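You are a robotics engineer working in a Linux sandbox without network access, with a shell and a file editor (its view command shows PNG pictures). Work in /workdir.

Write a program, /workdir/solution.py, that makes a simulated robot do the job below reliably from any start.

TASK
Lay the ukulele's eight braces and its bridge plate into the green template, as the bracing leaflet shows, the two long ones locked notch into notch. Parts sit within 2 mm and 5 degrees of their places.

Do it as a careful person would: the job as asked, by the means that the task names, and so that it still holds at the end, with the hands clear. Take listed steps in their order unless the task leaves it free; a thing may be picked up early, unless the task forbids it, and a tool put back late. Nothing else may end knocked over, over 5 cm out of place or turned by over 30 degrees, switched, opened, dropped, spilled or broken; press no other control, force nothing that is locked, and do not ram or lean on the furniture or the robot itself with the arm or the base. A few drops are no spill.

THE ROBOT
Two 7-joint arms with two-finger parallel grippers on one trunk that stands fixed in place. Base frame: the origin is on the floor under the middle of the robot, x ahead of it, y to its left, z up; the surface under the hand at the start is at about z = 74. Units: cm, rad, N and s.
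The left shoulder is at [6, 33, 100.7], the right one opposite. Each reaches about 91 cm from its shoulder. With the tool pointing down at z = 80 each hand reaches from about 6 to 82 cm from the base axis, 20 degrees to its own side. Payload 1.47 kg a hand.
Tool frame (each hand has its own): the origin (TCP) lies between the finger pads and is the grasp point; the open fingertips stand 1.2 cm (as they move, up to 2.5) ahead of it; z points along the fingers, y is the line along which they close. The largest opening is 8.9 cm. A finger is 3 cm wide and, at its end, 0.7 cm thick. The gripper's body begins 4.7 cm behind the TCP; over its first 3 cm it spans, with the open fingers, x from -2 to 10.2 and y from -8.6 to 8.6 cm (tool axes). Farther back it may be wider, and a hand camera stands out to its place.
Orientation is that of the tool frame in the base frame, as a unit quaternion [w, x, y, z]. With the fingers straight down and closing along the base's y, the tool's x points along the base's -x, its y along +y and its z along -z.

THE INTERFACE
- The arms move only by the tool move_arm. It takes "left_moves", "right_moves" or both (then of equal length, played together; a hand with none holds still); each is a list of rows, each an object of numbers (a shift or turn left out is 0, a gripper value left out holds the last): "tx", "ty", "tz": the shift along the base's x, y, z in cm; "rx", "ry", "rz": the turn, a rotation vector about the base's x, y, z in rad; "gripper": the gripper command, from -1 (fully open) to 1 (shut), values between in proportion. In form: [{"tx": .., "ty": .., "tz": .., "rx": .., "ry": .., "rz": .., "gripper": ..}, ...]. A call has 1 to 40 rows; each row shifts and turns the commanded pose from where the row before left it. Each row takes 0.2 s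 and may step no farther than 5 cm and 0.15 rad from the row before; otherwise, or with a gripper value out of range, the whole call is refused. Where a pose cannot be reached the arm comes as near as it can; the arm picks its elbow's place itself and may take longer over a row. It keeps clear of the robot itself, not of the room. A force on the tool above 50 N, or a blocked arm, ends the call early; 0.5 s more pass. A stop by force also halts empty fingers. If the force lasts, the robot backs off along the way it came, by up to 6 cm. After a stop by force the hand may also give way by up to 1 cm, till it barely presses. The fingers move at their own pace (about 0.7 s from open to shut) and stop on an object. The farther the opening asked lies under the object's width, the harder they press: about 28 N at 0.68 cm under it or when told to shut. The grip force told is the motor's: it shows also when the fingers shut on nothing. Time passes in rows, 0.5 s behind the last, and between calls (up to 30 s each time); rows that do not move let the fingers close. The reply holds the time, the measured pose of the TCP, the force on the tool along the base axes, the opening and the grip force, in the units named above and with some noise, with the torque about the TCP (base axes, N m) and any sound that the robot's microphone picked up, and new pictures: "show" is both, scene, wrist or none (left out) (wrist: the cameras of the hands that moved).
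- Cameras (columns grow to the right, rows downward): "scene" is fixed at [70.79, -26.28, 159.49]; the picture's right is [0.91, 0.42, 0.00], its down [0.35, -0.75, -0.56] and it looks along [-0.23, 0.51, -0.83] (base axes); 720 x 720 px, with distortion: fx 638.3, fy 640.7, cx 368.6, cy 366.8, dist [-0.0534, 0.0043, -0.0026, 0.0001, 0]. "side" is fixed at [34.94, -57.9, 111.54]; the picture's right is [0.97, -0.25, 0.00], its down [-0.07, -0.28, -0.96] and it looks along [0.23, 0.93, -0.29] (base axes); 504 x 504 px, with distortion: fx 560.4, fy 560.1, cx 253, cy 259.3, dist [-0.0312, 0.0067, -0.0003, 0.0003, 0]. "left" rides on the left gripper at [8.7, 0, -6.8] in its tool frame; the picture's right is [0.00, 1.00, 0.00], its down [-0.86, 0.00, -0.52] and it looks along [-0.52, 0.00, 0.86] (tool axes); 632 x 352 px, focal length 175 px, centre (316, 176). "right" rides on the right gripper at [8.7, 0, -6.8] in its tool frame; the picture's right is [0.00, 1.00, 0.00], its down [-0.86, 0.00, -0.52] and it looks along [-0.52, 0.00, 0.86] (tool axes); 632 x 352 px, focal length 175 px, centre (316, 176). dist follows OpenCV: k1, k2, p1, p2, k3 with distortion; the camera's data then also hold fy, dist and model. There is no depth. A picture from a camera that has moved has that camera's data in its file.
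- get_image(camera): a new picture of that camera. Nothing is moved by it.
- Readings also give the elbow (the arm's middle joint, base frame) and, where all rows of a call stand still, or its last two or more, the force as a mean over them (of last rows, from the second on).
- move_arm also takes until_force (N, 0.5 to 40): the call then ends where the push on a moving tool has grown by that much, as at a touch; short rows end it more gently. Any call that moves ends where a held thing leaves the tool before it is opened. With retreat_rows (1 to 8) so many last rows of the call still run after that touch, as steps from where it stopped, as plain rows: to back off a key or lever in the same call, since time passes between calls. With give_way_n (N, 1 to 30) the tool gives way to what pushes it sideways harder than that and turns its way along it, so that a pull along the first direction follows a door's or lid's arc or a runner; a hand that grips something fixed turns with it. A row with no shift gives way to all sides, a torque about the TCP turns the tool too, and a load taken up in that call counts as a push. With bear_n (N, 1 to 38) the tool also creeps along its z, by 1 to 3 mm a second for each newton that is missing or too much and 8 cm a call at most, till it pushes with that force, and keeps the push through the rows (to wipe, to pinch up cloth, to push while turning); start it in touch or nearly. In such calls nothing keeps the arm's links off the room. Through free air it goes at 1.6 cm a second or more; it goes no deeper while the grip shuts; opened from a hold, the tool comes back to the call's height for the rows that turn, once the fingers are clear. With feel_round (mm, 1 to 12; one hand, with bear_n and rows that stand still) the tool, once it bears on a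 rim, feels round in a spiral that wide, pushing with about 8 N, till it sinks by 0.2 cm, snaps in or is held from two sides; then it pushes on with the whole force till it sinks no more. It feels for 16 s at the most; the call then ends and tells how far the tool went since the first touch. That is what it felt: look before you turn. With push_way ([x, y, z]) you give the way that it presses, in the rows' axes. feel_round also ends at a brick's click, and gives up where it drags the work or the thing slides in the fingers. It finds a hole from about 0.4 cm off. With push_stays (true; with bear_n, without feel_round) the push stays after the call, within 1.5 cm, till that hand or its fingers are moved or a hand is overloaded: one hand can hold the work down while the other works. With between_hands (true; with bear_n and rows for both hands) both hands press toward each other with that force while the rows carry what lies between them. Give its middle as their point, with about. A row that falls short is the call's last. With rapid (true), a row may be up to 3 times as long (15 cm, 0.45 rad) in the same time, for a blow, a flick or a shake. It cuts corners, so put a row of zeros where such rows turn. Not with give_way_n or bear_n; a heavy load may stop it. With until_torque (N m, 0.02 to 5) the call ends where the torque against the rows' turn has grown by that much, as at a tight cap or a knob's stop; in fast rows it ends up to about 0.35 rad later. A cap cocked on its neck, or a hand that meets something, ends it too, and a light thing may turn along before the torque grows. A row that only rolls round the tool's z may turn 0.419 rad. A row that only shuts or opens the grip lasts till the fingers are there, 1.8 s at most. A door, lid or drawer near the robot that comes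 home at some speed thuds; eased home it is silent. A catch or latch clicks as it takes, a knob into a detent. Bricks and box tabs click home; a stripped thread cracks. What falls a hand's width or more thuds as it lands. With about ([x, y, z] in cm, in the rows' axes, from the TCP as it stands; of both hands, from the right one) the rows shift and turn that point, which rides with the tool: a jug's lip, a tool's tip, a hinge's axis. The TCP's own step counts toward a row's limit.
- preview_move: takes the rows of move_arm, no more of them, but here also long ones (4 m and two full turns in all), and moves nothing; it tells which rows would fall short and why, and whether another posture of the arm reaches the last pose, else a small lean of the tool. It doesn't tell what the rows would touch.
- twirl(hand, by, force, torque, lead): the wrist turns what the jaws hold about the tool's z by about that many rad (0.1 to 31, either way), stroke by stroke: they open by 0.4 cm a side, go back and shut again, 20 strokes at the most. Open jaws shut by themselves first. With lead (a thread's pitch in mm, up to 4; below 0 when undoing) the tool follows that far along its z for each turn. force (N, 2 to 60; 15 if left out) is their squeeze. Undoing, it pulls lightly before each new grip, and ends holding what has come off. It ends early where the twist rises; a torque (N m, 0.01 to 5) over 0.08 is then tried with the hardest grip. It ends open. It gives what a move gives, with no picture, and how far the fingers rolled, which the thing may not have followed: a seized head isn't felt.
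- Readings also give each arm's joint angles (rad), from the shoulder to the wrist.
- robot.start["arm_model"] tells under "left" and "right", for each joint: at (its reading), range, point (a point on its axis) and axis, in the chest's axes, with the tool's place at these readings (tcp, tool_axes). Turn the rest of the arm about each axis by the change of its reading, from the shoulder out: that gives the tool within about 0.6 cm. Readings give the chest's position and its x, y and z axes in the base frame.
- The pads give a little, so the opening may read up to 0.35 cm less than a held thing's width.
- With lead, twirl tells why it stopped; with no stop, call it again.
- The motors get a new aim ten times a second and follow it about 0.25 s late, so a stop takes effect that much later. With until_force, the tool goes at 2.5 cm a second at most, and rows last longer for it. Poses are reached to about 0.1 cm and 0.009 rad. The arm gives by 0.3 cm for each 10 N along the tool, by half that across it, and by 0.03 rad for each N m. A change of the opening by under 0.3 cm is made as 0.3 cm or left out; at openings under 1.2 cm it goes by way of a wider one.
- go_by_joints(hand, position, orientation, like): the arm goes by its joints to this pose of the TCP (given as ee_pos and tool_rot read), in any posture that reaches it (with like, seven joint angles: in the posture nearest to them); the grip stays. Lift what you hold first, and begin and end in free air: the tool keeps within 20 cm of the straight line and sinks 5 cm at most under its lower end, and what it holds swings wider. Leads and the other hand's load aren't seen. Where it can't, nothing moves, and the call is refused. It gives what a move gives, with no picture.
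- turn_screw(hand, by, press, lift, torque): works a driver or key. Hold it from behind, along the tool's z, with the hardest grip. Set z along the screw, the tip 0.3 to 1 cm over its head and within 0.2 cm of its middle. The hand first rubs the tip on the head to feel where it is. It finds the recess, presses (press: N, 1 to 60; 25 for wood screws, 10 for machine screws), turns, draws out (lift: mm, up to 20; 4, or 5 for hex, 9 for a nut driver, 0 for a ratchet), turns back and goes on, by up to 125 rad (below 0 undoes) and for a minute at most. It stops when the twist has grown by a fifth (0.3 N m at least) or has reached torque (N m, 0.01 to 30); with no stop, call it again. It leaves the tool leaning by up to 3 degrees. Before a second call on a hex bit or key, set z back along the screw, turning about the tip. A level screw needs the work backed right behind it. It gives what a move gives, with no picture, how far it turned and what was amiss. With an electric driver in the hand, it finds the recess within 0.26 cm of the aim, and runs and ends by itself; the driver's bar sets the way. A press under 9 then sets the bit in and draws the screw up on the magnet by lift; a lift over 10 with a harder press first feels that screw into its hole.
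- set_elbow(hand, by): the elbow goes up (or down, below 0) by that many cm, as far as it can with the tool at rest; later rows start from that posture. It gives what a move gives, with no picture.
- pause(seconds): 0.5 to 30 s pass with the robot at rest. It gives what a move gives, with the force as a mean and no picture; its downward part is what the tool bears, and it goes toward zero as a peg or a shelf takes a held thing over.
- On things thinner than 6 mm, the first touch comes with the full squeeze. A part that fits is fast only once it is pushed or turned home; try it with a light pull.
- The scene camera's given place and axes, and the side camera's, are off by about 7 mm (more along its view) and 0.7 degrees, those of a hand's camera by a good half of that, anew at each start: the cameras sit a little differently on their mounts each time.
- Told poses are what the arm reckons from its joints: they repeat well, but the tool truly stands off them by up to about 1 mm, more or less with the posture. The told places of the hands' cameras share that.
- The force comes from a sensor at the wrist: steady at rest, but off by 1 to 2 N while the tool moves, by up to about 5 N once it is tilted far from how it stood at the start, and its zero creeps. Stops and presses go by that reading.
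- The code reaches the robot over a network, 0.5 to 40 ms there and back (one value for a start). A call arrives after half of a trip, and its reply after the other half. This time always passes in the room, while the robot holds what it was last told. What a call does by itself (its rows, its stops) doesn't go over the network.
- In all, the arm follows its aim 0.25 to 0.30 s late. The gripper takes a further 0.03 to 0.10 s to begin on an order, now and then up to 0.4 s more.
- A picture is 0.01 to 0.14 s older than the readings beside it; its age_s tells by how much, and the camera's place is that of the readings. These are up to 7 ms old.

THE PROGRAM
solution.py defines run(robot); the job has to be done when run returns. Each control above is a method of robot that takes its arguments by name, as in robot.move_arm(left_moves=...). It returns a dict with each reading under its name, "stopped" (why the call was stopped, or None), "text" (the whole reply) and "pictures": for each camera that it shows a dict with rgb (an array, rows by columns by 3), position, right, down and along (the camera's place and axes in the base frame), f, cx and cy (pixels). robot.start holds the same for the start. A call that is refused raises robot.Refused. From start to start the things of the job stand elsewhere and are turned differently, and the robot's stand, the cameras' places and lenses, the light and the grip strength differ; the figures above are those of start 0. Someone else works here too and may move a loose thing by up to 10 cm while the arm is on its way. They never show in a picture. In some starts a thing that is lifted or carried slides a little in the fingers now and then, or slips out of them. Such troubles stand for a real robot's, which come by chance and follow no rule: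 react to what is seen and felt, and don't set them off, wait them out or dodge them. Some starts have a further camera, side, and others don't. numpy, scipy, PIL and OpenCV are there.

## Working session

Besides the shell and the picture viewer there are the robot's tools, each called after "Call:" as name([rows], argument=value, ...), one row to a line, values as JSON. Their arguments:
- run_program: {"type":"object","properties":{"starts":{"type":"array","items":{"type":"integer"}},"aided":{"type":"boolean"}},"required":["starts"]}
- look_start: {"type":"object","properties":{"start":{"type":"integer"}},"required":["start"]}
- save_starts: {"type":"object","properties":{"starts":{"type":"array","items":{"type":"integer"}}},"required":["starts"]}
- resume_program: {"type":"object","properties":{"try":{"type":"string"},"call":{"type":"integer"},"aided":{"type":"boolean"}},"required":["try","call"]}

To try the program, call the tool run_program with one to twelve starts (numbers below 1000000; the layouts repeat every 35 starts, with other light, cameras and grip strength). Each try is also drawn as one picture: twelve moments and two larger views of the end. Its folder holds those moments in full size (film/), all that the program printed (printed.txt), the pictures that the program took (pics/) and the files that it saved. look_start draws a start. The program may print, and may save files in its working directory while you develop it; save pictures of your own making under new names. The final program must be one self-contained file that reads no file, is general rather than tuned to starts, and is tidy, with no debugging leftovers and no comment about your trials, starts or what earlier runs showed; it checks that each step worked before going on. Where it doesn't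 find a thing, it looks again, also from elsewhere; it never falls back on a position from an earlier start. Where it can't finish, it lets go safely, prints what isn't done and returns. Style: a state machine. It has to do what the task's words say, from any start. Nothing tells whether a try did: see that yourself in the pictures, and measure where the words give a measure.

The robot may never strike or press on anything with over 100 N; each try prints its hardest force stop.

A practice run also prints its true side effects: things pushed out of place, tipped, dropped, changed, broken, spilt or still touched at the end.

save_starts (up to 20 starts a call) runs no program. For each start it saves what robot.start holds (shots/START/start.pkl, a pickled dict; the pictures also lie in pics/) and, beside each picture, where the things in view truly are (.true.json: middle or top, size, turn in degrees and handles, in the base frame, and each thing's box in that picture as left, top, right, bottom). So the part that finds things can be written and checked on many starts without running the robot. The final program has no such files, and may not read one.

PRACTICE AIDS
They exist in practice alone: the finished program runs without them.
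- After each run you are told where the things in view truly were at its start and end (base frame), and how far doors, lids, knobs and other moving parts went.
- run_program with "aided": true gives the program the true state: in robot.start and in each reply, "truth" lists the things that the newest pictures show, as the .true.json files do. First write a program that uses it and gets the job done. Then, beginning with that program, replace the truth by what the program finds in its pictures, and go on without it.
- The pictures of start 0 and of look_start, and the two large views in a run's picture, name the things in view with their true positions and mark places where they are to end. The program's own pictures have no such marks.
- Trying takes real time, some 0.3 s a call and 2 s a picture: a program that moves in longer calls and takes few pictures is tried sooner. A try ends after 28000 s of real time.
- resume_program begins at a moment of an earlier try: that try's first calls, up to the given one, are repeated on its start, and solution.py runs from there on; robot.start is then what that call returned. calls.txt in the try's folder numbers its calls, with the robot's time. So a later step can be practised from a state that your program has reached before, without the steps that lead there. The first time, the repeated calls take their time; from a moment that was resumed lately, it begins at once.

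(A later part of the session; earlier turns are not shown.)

View /workdir/w/a.png

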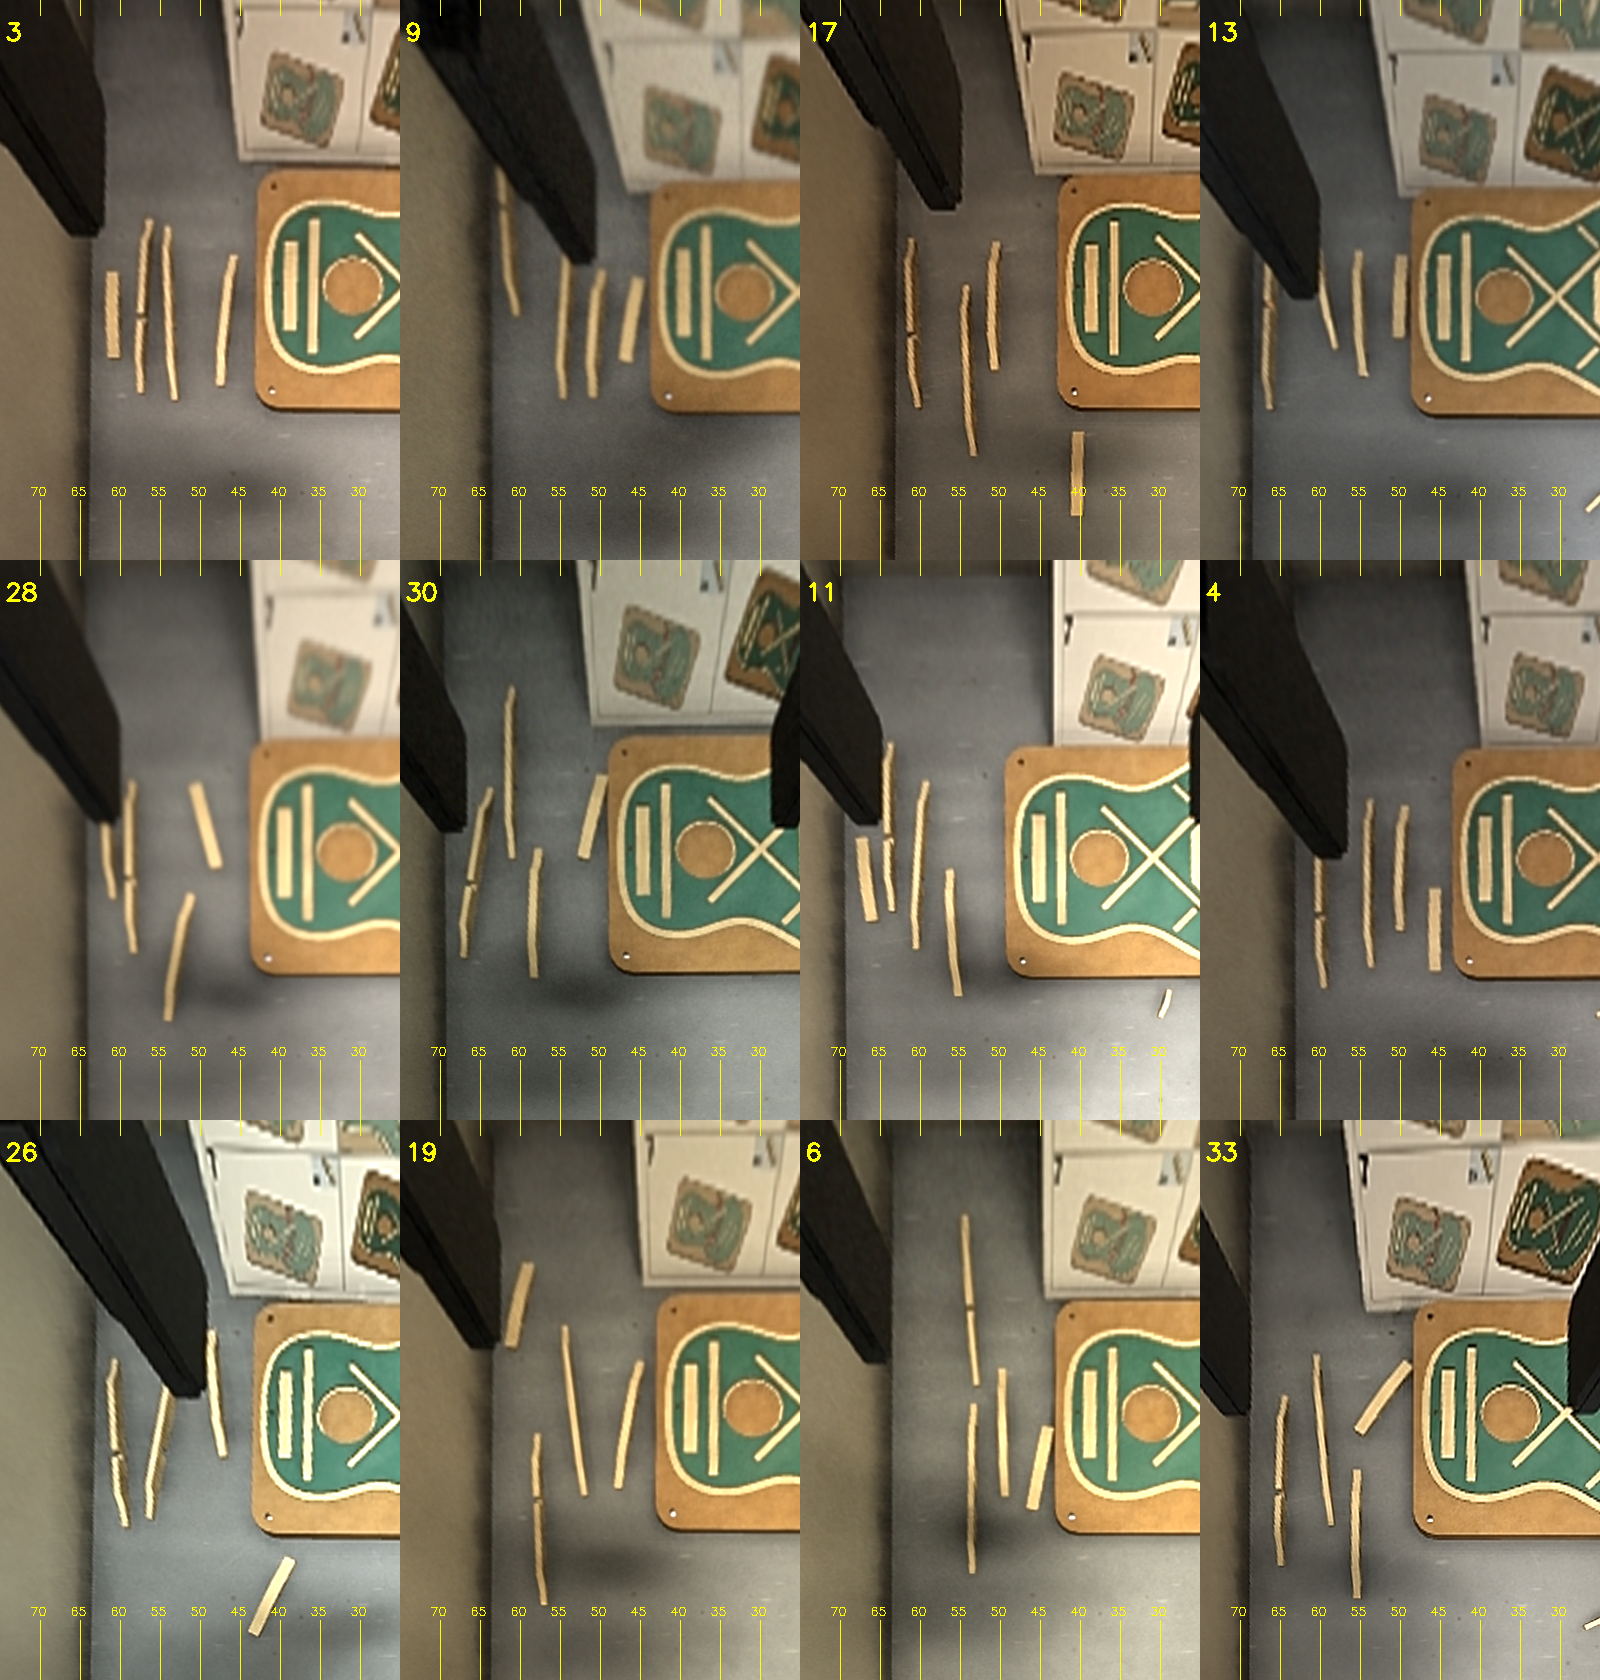

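```bash
cd /workdir; ls; ls w runs; cat w/cam.py; cat w/xbase.py; cat w/show.py; cat w/ba.py
```

```text
pics
runs
shots
solution.py
start0
w
runs:
003_start0
004_start0
005_start0
006_start0

w:
a.png
a.py
b.png
ba.pkl
ba.py
c.png
cam.py
he.py
m0.png
m1.png
m2.png
m3.png
mont.py
show.py
xbase.py
import numpy as np, cv2, pickle, json
def proj(c,P):
    P=np.asarray(P,float)-np.asarray(c['position'])
    x=P@np.asarray(c['right']);y=P@np.asarray(c['down']);z=P@np.asarray(c['along'])
    x=x/z;y=y/z
    if 'dist' in c:
        k1,k2,p1,p2,k3=c['dist'];r=x*x+y*y;g=1+k1*r+k2*r*r+k3*r**3
        x,y=x*g+2*p1*x*y+p2*(r+2*x*x),y*g+p1*(r+2*y*y)+2*p2*x*y
    return np.stack([c['f']*x+c['cx'],c.get('fy',c['f'])*y+c['cy']],-1)
def plane(c,o,u,v,w,h,s):
    a,b=np.meshgrid(np.arange(int(w*s))/s,np.arange(int(h*s))/s)
    P=np.asarray(o)+a[...,None]*np.asarray(u)+b[...,None]*np.asarray(v)
    q=proj(c,P).astype(np.float32)
    return cv2.remap(c['rgb'],q[...,0],q[...,1],cv2.INTER_CUBIC)
def start(s): return pickle.load(open(f'/workdir/shots/{s}/start.pkl','rb'))
def truth(s):
    return json.load(open(f'/workdir/shots/{s}/pics/000_scene.true.json'))['things']
import numpy as np, pickle, os, time
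from scipy.spatial.transform import Rotation as Rot
DOWN=np.array([[-1.,0,0],[0,1,0],[0,0,-1]])
def Rz(a): return Rot.from_rotvec([0,0,a]).as_matrix()
def Ry(a): return Rot.from_rotvec([0,a,0]).as_matrix()
def Rx(a): return Rot.from_rotvec([a,0,0]).as_matrix()
rad=np.radians
class X:
    def __init__(s,robot):
        s.r=robot; s.last=robot.start; s.log=[]; s.yaw={'left':0.,'right':0.}
    def pose(s,h):
        q=s.last[h+'_tool_rot']
        return np.array(s.last[h+'_ee_pos']),Rot.from_quat([q[1],q[2],q[3],q[0]]).as_matrix()
    def go(s,h,p,yaw,pitch=0,roll=0,grip=None,show=None,tag='',step=4.,**k):
        p0,R0=s.pose(h); y0=s.yaw[h]; yaw=rad(yaw)
        T0=Rot.from_matrix((Rz(y0)@DOWN).T@R0).as_rotvec(); T1=np.array([rad(roll),rad(pitch),0])
        d=np.array(p)-p0
        n=max(1,int(np.ceil(max(np.linalg.norm(d)/step,(abs(yaw-y0)+np.linalg.norm(T1-T0))/.14))))
        Rs=[Rz(y0+(yaw-y0)*t)@DOWN@Rot.from_rotvec(T0+(T1-T0)*t).as_matrix() for t in np.linspace(0,1,n+1)]
        rows=[dict(zip(['tx','ty','tz','rx','ry','rz'],map(float,np.r_[d/n,Rot.from_matrix(b@a.T).as_rotvec()]))) for a,b in zip(Rs,Rs[1:])]
        if grip is not None: rows[0]['gripper']=grip
        while len(rows)>40:
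            s.r.move_arm(**{h+'_moves':rows[:40]},**k); rows=rows[40:]
        if show: k['show']=show; rows+= [{}] if len(rows)<40 else []
        s.last=s.r.move_arm(**{h+'_moves':rows},**k)
        s.yaw[h]=yaw
        s.rec(h,tag,np.array(p),Rs[-1])
        return s.last
    def rec(s,h,tag,p=None,R=None):
        l=s.last
        e='' if p is None else f"{np.round(s.pose(h)[0]-p,2)} {np.round(Rot.from_matrix(s.pose(h)[1]@R.T).as_rotvec(),3)}"
        print(tag,l['time'],l[h+'_ee_pos'],e,l[h+'_ft_force'],l[h+'_opening'],l[h+'_joint angles'],l[h+'_elbow'],(l['stopped'] or '')[:20])
        s.log.append((tag,dict(l)))
    def save(s):
        pickle.dump(s.log,open('log.pkl','wb'))
import sys,pickle,cv2,numpy as np
# show.py run out scale cols tags...
run,out,sc,cols=sys.argv[1],sys.argv[2],float(sys.argv[3]),int(sys.argv[4])
log=pickle.load(open(run+'/log.pkl','rb'))
ims=[]
for t in sys.argv[5:]:
    for tag,l in log:
        if tag==t:
            for c,p in l['pictures'].items():
                im=cv2.resize(p['rgb'][:,:,::-1],None,fx=sc,fy=sc,interpolation=cv2.INTER_CUBIC)
                cv2.putText(im,t,(5,20),0,.7,(0,255,255),2); ims.append(im)
while len(ims)%cols: ims.append(ims[0]*0)
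cv2.imwrite(out,np.vstack([np.hstack(ims[i:i+cols]) for i in range(0,len(ims),cols)]))
import sys; sys.path.insert(0,'w')
from cam import *
from scipy.spatial.transform import Rotation as Rot
from scipy.optimize import least_squares
np.set_printoptions(linewidth=200,precision=4,suppress=True)
log=dict(pickle.load(open(sys.argv[1]+'/log.pkl','rb')))
pics=[log[k]['pictures']['left'] for k in log if k[0]=='c' and k[1:].isdigit()]
def rect(cx,cy,a,L,W):
    d=np.array([np.cos(a),np.sin(a)]);n=np.array([-d[1],d[0]]);c=np.array([cx,cy])
    return np.array([c-d*L/2-n*W/2,c+d*L/2-n*W/2,c+d*L/2+n*W/2,c-d*L/2+n*W/2])
r=np.radians
names=['low','up','neck','trans','long','short','f1','f2']
M0=np.array([[1.41,-1.41,r(-45),21.1,.8],[-1.41,-1.41,r(225),21.1,.8],[0,13.5,0,10.5,1.5],[0,10.9,0,15.9,1.0],[-.3,-10.85,r(-13.8),14.1,.7],[-.5,-14.3,r(-13.8),10.1,.7],[7.4,-3.8,r(45),3.7,.7],[-7.4,-3.8,r(-45),3.7,.7]])
P0=np.array([-4.4,-7.0,3.0,5.5]) # v_short v_long half_short half_long
def polys(m):
    out=[rect(*q) for q in m[:40].reshape(8,5)]
    a,b,c,d=m[40:44]
    out.append(np.array([[-d,b],[d,b],[c,a],[-c,a]]))
    return out
def inside(poly,p):
    e=np.roll(poly,-1,0)-poly; n=np.stack([e[:,1],-e[:,0]],1)/np.linalg.norm(e,axis=1)[:,None]
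    return -np.max(np.einsum('nkj,kj->nk',p[:,None]-poly,n),1)
def camof(c): return np.array(c['position']),np.stack([c['right'],c['down'],c['along']],1)
def orth(R):
    u,s,v=np.linalg.svd(R);return u@v
def pj(C,R,P,f=175.):
    q=(P-C)@R; return f*q[:,:2]/q[:,2:]+[315.5,175.5]
def edge_find(F,q,n,rng):
    t=np.arange(-rng-1,rng+1.01,.25); tg=np.stack([-n[:,1],n[:,0]],1)
    prof=0
    for s in (-1,0,1):
        p=(q[:,None]+t[None,:,None]*n[:,None]+s*tg[:,None]).astype(np.float32)
        prof=prof+cv2.remap(F,p[...,0],p[...,1],cv2.INTER_LINEAR)/3
    g=prof[:,:-4]-prof[:,4:]; tt=t[2:-2]
    k=np.argmax(g[:,2:-2],1)+2; i=np.arange(len(q))
    gm=g[i,k]
    w=np.clip(g-gm[:,None]*.4,0,None)*(abs(tt[None]-tt[k][:,None])<=1.5)
    off=(w*tt).sum(1)/(w.sum(1)+1e-9)
    return off,gm,prof.min(1)
m=np.r_[M0.ravel(),P0,0.4,0.]
T=np.array([61.92,25.6,76.26])
cams=[(camof(c)[0]-T,orth(camof(c)[1])) for c in pics]
def pts(m,k,j,t,fl):
    ps=np.array(polys(m)); a=ps[k,j]; b=ps[k,(j+1)%4]
    xy=a+(b-a)*t[:,None]; d=b-a; d/=np.linalg.norm(d,axis=1)[:,None]
    return np.c_[xy,-m[44]*fl],np.c_[d[:,1],-d[:,0],0*t]
def samples(m,C,R,pic,rng):
    ps=polys(m); K=[]
    for k,p in enumerate(ps):
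        for j in range(4):
            L=np.linalg.norm(p[(j+1)%4]-p[j]); n=max(3,int(L/.2))
            for t in (np.arange(n)+.5)/n: K.append((k,j,t))
    K=np.array(K);k=K[:,0].astype(int);j=K[:,1].astype(int);t=K[:,2]
    P,N=pts(m,k,j,t,0*t); fl=(np.sum((P-C)*N,1)>0)*1.
    P,N=pts(m,k,j,t,fl)
    q=pj(C,R,P); D=np.c_[-N[:,1],N[:,0],0*t]; tg=pj(C,R,P+.01*D)-q; tg/=np.linalg.norm(tg,axis=1)[:,None]
    n=np.stack([tg[:,1],-tg[:,0]],1); n*=np.sign(np.sum(n*(pj(C,R,P+.01*N)-q),1))[:,None]
    def seen(qq):
        ray=np.c_[(qq-[315.5,175.5])/175,np.ones(len(qq))]@R.T
        a=C+ray*((0-C[2])/ray[:,2:]); b=C+ray*((-m[44]-C[2])/ray[:,2:])
        def ins(p): return np.max([inside(pp,p[:,:2]) for pp in ps],0)>0
        return ins(a)&ins(b)
    ok=(((P-C)@R)[:,2]>1)&(q[:,0]>5)&(q[:,0]<626)&(q[:,1]>5)&(q[:,1]<310)
    for s in (-2,2): ok&=seen(q-n*.7+s*tg)&seen(q-n*2.5+s*tg)&~seen(q+n*1+s*tg)
    ok&=~((q[:,1]>205)&(abs(abs(q[:,0]-316)-85-(q[:,1]-205)*.4)<25+(q[:,1]-205)*.5))
    F=pic['rgb'][...,0].astype(np.float32)
    off,g,mn=edge_find(F,q,n,rng); ok&=g>12
    return k[ok],j[ok],t[ok],fl[ok],(q+off[:,None]*n)[ok],n[ok]
def res(m,C,R,S):
    k,j,t,fl,q,n=S
    return np.sum((pj(C,R,pts(m,k,j,t,fl)[0])-q)*n,1)+m[45]
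def upd(cam,x): return cam[0]+x[:3],cam[1]@Rot.from_rotvec(x[3:]).as_matrix()
for it,rng in enumerate([8,6,4,3,2,2,1.5,1.5]):
    S=[samples(m,*cams[i],pics[i],rng) for i in range(len(pics))]
    if it<2:
        for i in range(len(pics)):
            x=least_squares(lambda x:np.r_[res(m,*upd(cams[i],x),S[i]),x[:3],x[3:]*50],np.zeros(6),loss='soft_l1',f_scale=.5).x; cams[i]=upd(cams[i],x)
        continue
    def f(x):
        mm=m+x[:46]
        o=[res(mm,*upd(cams[i],x[46+6*i:52+6*i]),S[i]) for i in range(len(pics))]
        ml=mm[:40].reshape(8,5)
        # gauge: crossing at origin, transverse along u, scale from lengths later
        g=[ml[3,2],ml[0,0]*np.sin(ml[0,2])-ml[0,1]*np.cos(ml[0,2]),ml[1,0]*np.sin(ml[1,2])-ml[1,1]*np.cos(ml[1,2]),(ml[0,3]-ml[0,4]+ml[1,3]-ml[1,4])-2*20.3]
        return np.concatenate(o+[np.array(g)*1e3])
    x=np.zeros(46+6*len(pics))
    for _ in range(3):
        r0=f(x); J=np.stack([(f(x+1e-5*e)-r0)/1e-5 for e in np.eye(len(x))],1)
        w=1/(1+(r0/.3)**2); w[-4:]=1
        x-=np.linalg.solve(J.T@(J*w[:,None]),J.T@(w*r0))
    r0=f(x); m=m+x[:46]; cams=[upd(cams[i],x[46+6*i:52+6*i]) for i in range(len(pics))]
    print(it,len(r0),np.median(abs(r0))*1.48)
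ml=m[:40].reshape(8,5).copy(); ml[:,2]=np.degrees(ml[:,2])
for n,q in zip(names,ml): print(n,q)
print(m[40:])
# hand-eye
def he(x,i):
    C,R=camof(pics[i]);R=orth(R)
    C2=C+R@x[:3];R2=R@Rot.from_rotvec(x[3:6]).as_matrix()
    RT=Rot.from_rotvec(x[9:12]).as_matrix()
    Cm=T+x[6:9]+RT@cams[i][0]*(1+x[12]);Rm=RT@cams[i][1]
    return np.r_[C2-Cm,Rot.from_matrix(R2@Rm.T).as_rotvec()*20]
s=least_squares(lambda x:np.concatenate([he(x,i) for i in range(len(pics))]),np.zeros(13))
print(s.x)
for i in range(len(pics)): e=he(s.x,i); print(i,e[:3],e[3:]/20,len(S[i][0]),pics[i]['age_s'])
pickle.dump((m,cams,s.x),open('w/ba.pkl','wb'))
```

View /workdir/start0/pics/000_scene.png

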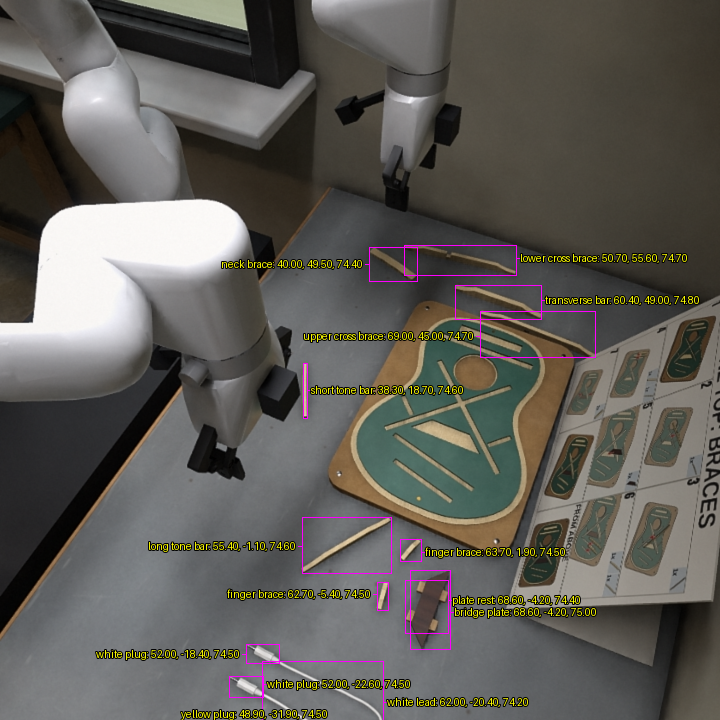

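```bash
cd /workdir; cat w/mont.py; cat w/a.py; cat solution.py; ls runs/006_start0; python3 - <<'E'
import pickle
for r in ['003','004','005']:
    l=pickle.load(open(f'runs/{r}_start0/log.pkl','rb'))
    print(r,[(t,list(x['pictures'])) for t,x in l if x['pictures']])
E
cat shots/0/pics/000_scene.true.json | head -c 2500
```

```text
import pickle,cv2,numpy as np,json
for k in range(4):
    ims=[]
    for s in range(k*9,min(35,k*9+9)):
        d=pickle.load(open(f'shots/{s}/start.pkl','rb'))
        im=d['pictures']['scene']['rgb'][:,:,::-1].copy()
        im=cv2.resize(im,(600,600),interpolation=cv2.INTER_AREA)
        cv2.putText(im,str(s),(10,30),0,1,(0,255,255),2)
        ims.append(im)
    while len(ims)<9: ims.append(np.zeros_like(ims[0]))
    cv2.imwrite(f'w/m{k}.png',np.vstack([np.hstack(ims[i*3:i*3+3]) for i in range(3)]))
for s in range(35):
    d=pickle.load(open(f'shots/{s}/start.pkl','rb'))
    th={}
    for c in d['pictures']:
        for t in json.load(open(f'shots/{s}/pics/000_{c}.true.json'))['things']:
            if 'centre' in t: th[(t['name'],tuple(t['centre']))]=t
    print(s,list(d['pictures']),d['left_ee_pos'],d['right_ee_pos'],d['chest position'],d['pictures']['scene']['position'])
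    for k,t in th.items():
        if any(w in t['name'] for w in ['brace','bar','plate']):
            print('    ',t['name'],t['centre'],t['size'],t.get('yaw'),t.get('tilt'))
    print('   others',sorted(set(t['name'] for t in th.values() if not any(w in t['name'] for w in ['brace','bar','plate']))))
import sys; sys.path.insert(0,'w')
from cam import *
ims=[]
for s in [3,9,17,13,28,30,11,4,26,19,6,33]:
    c=start(s)['pictures']['left']
    im=plane(c,[100,75,74],[0,-1,0],[-1,0,0],50,70,8).copy()
    im=np.clip(im*1.4,0,255).astype(np.uint8)
    for y in range(30,75,5):
        cv2.line(im,((75-y)*8,0),((75-y)*8,15),(255,255,0));cv2.line(im,((75-y)*8,500),((75-y)*8,560),(255,255,0)); cv2.putText(im,str(y),((75-y)*8-10,495),0,.4,(255,255,0))
    cv2.putText(im,str(s),(5,40),0,.8,(255,255,0),2)
    ims.append(im)
cv2.imwrite('w/a.png',np.vstack([np.hstack(ims[i:i+4]) for i in (0,4,8)])[:,:,::-1])
import numpy as np, pickle, os, time
from scipy.spatial.transform import Rotation as Rot
DOWN=np.array([[-1.,0,0],[0,1,0],[0,0,-1]])
def Rz(a): return Rot.from_rotvec([0,0,a]).as_matrix()
def Ry(a): return Rot.from_rotvec([0,a,0]).as_matrix()
def Rx(a): return Rot.from_rotvec([a,0,0]).as_matrix()
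rad=np.radians
class X:
    def __init__(s,robot):
        s.r=robot; s.last=robot.start; s.log=[]; s.yaw={'left':0.,'right':0.}
    def pose(s,h):
        q=s.last[h+'_tool_rot']
        return np.array(s.last[h+'_ee_pos']),Rot.from_quat([q[1],q[2],q[3],q[0]]).as_matrix()
    def go(s,h,p,yaw,pitch=0,roll=0,grip=None,show=None,tag='',step=4.,**k):
        p0,R0=s.pose(h); y0=s.yaw[h]; yaw=rad(yaw)
        T0=Rot.from_matrix((Rz(y0)@DOWN).T@R0).as_rotvec(); T1=np.array([rad(roll),rad(pitch),0])
        d=np.array(p)-p0
        n=max(1,int(np.ceil(max(np.linalg.norm(d)/step,(abs(yaw-y0)+np.linalg.norm(T1-T0))/.14))))
        Rs=[Rz(y0+(yaw-y0)*t)@DOWN@Rot.from_rotvec(T0+(T1-T0)*t).as_matrix() for t in np.linspace(0,1,n+1)]
        rows=[dict(zip(['tx','ty','tz','rx','ry','rz'],map(float,np.r_[d/n,Rot.from_matrix(b@a.T).as_rotvec()]))) for a,b in zip(Rs,Rs[1:])]
        if grip is not None: rows[0]['gripper']=grip
        while len(rows)>40:
            s.r.move_arm(**{h+'_moves':rows[:40]},**k); rows=rows[40:]
        if show: k['show']=show; rows+= [{}] if len(rows)<40 else []
        s.last=s.r.move_arm(**{h+'_moves':rows},**k)
        s.yaw[h]=yaw
        s.rec(h,tag,np.array(p),Rs[-1])
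        return s.last
    def rec(s,h,tag,p=None,R=None):
        l=s.last
        e='' if p is None else f"{np.round(s.pose(h)[0]-p,2)} {np.round(Rot.from_matrix(s.pose(h)[1]@R.T).as_rotvec(),3)}"
        print(tag,l['time'],l[h+'_ee_pos'],e,l[h+'_ft_force'],l[h+'_opening'],l[h+'_joint angles'],l[h+'_elbow'],(l['stopped'] or '')[:20])
        s.log.append((tag,dict(l)))
    def save(s):
        pickle.dump(s.log,open('log.pkl','wb'))
def run(robot):
    x=X(robot)
    try:
        L='left'
        x.go(L,[62,28,84],-135,tag='a')
        out=[]
        rng=np.random.default_rng(0)
        def step(ds,tag):
            l=robot.move_arm(left_moves=[dict(zip(['tx','ty','tz','rx','ry','rz'],map(float,d))) for d in ds])
            out.append((tag,np.sum(ds,0),l['left_ee_pos'],l['left_tool_rot'],l['left_joint angles']))
        for k in range(14): step([[0,.02,0,0,0,0]],'y')
        for k in range(14): step([[0,-.02,0,0,0,0]],'y')
        for k in range(12): step([[0,0,0,0,0,.002]],'r')
        for k in range(12): step([[0,0,0,0,0,-.002]],'r')
        for s in (.13,.25,.53):
            for k in range(5): step([[0,s,0,0,0,0]],'Y')
            for k in range(5): step([[0,-s,0,0,0,0]],'Y')
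        for s in (.012,.023,.051):
            for k in range(5): step([[0,0,0,0,0,s]],'R')
            for k in range(5): step([[0,0,0,0,0,-s]],'R')
        for k in range(14): step([[0,0,.5,0,0,0],[0,.02,-.5,0,0,0]],'zy')
        for k in range(14): step([[0,0,0,.03,0,0],[0,0,0,-.03,0,0],[0,0,0,0,0,.002]],'xr')
        for k in range(6): step([[0,0,0,0,0,0]],'0')
        pickle.dump(out,open('steps.pkl','wb'))
    finally:
        x.save()
calls.txt
film
film.png
log.pkl
pics
printed.txt
solution.py
steps.pkl
003 [('park', ['scene']), ('t0', ['left']), ('t1', ['left']), ('t2', ['left']), ('t3', ['left']), ('t4', ['left']), ('t5', ['left']), ('leaf97_33', ['left']), ('leaf97_21', ['left']), ('leaf97_9', ['left']), ('leaf89_33', ['left']), ('leaf89_21', ['left']), ('leaf89_9', ['left']), ('leaf83_33', ['left']), ('leaf83_21', ['left']), ('leaf83_9', ['left']), ('b0', ['left']), ('b1', ['left']), ('b2', ['left']), ('shut-1', ['left']), ('shut0', ['left']), ('shut0.4', ['left']), ('shut0.6', ['left']), ('shut0.75', ['left']), ('shut1', ['left'])]
004 [('c0', ['left']), ('c1', ['left']), ('c2', ['left']), ('c3', ['left']), ('c4', ['left']), ('c5', ['left']), ('c6', ['left']), ('c7', ['left']), ('c8', ['left']), ('c9', ['left']), ('c10', ['left']), ('c11', ['left']), ('c12', ['left']), ('c13', ['left']), ('c14', ['left']), ('c15', ['left']), ('seeleft', ['right']), ('side', ['side'])]
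005 [('side1', ['side']), ('side2', ['side']), ('side3', ['side']), ('ltb_a', ['right']), ('fb_a', ['right']), ('pl_a', ['right']), ('pl_b', ['right']), ('pl_c', ['right']), ('ltb_b', ['right']), ('fb_b', ['right']), ('stb', ['left']), ('stb2', ['left']), ('nb', ['left']), ('nb2', ['left']), ('lcb', ['left']), ('tb', ['left']), ('ucb0', ['left']), ('ucb1', ['left']), ('ucb2', ['left']), ('tb2', ['left']), ('sv', ['left']), ('sv2', ['left']), ('pre', ['left']), ('down', ['left']), ('shut', ['left']), ('lift', ['left']), ('show', ['left']), ('seeleft', ['right']), ('over', ['left']), ('open', ['left'])]
{"time_s": 0.0, "things": [{"name": "lower cross brace", "centre": [50.7, 55.6, 74.7], "size": [21.0, 0.7, 1.5], "yaw": 7.0, "tilt": 0, "foot_top_z": [74.0, 75.5], "box": [404, 245, 516, 275]}, {"name": "upper cross brace", "centre": [69.0, 45.0, 74.7], "size": [21.0, 0.7, 1.5], "yaw": -3.0, "tilt": 0, "foot_top_z": [74.0, 75.5], "box": [480, 311, 595, 357]}, {"name": "transverse bar", "centre": [60.4, 49.0, 74.8], "size": [15.8, 0.9, 1.6], "yaw": 0.0, "tilt": 0, "foot_top_z": [74.0, 75.6], "box": [455, 285, 541, 319]}, {"name": "neck brace", "centre": [40.0, 49.5, 74.4], "size": [10.4, 1.4, 0.8], "yaw": -17.0, "tilt": 0, "foot_top_z": [74.0, 74.8], "box": [369, 247, 417, 281]}, {"name": "long tone bar", "centre": [55.4, -1.1, 74.6], "size": [14.0, 0.6, 1.3], "yaw": -124.0, "tilt": 0, "foot_top_z": [74.0, 75.3], "box": [302, 517, 391, 573]}, {"name": "short tone bar", "centre": [38.3, 18.7, 74.6], "size": [10.0, 0.6, 1.2], "yaw": 118.0, "tilt": 0, "foot_top_z": [74.0, 75.2], "box": [303, 363, 307, 418]}, {"name": "finger brace", "centre": [62.7, -5.4, 74.5], "size": [3.6, 0.6, 1.0], "yaw": 99.0, "tilt": 0, "foot_top_z": [74.0, 75.0], "box": [377, 582, 388, 610]}, {"name": "finger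 brace", "centre": [63.7, 1.9, 74.5], "size": [3.6, 0.6, 1.0], "yaw": 72.0, "tilt": 0, "foot_top_z": [74.0, 75.0], "box": [400, 539, 421, 561]}, {"name": "bridge plate", "centre": [68.6, -4.2, 75.0], "size": [2.4, 10.8, 0.4], "yaw": 2.0, "tilt": 0, "foot_top_z": [74.8, 75.2], "box": [410, 570, 450, 649]}, {"name": "white plug", "centre": [52.0, -18.4, 74.5], "size": [1.0, 1.0, 4.7], "yaw": 90.0, "tilt": 90, "foot_top_z": [74.0, 75.0], "box": [246, 644, 279, 663]}, {"name": "white plug", "centre": [52.0, -22.6, 74.5], "size": [1.0, 1.0, 4.7], "yaw": 90.0, "tilt": 90, "foot_top_z": [74.0, 75.0], "box": [229, 676, 263, 697]}, {"name": "plate rest", "centre": [68.6, -4.2, 74.4], "size": [5.4, 4.0, 0.8], "yaw": -88.0, "tilt": 0, "foot_top_z": [74.0, 74.8], "box": [405, 580, 448, 633]}, {"name": "white lead", "centre": [62.0, -20.4, 74.2], "corners": [[54.1, -18.4, 74.5], [54.1, -22.6, 74.5], [68.4, -21.8, 74.2], [68.7, -18.9, 74.2]], "top_z": 74.5, "box": [262, 661, 383, 746]}, {"name": "yellow plug", "centre": [48.9, -31.9, 74.5], "size": [1.0, 1.0, 4.7], "yaw": 0.0, "tilt": 90, "foot_top_z": [74.0, 75.0], "box": [181, 730, 195, 744]}, {"name": "yellow plug", "centre": [53.1, -31.9, 74.5], "size": [1.0, 1.0, 4.7], "yaw": 0.0, "tilt": 90, "foot_top_z": [74.0, 75.0]}]}
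```

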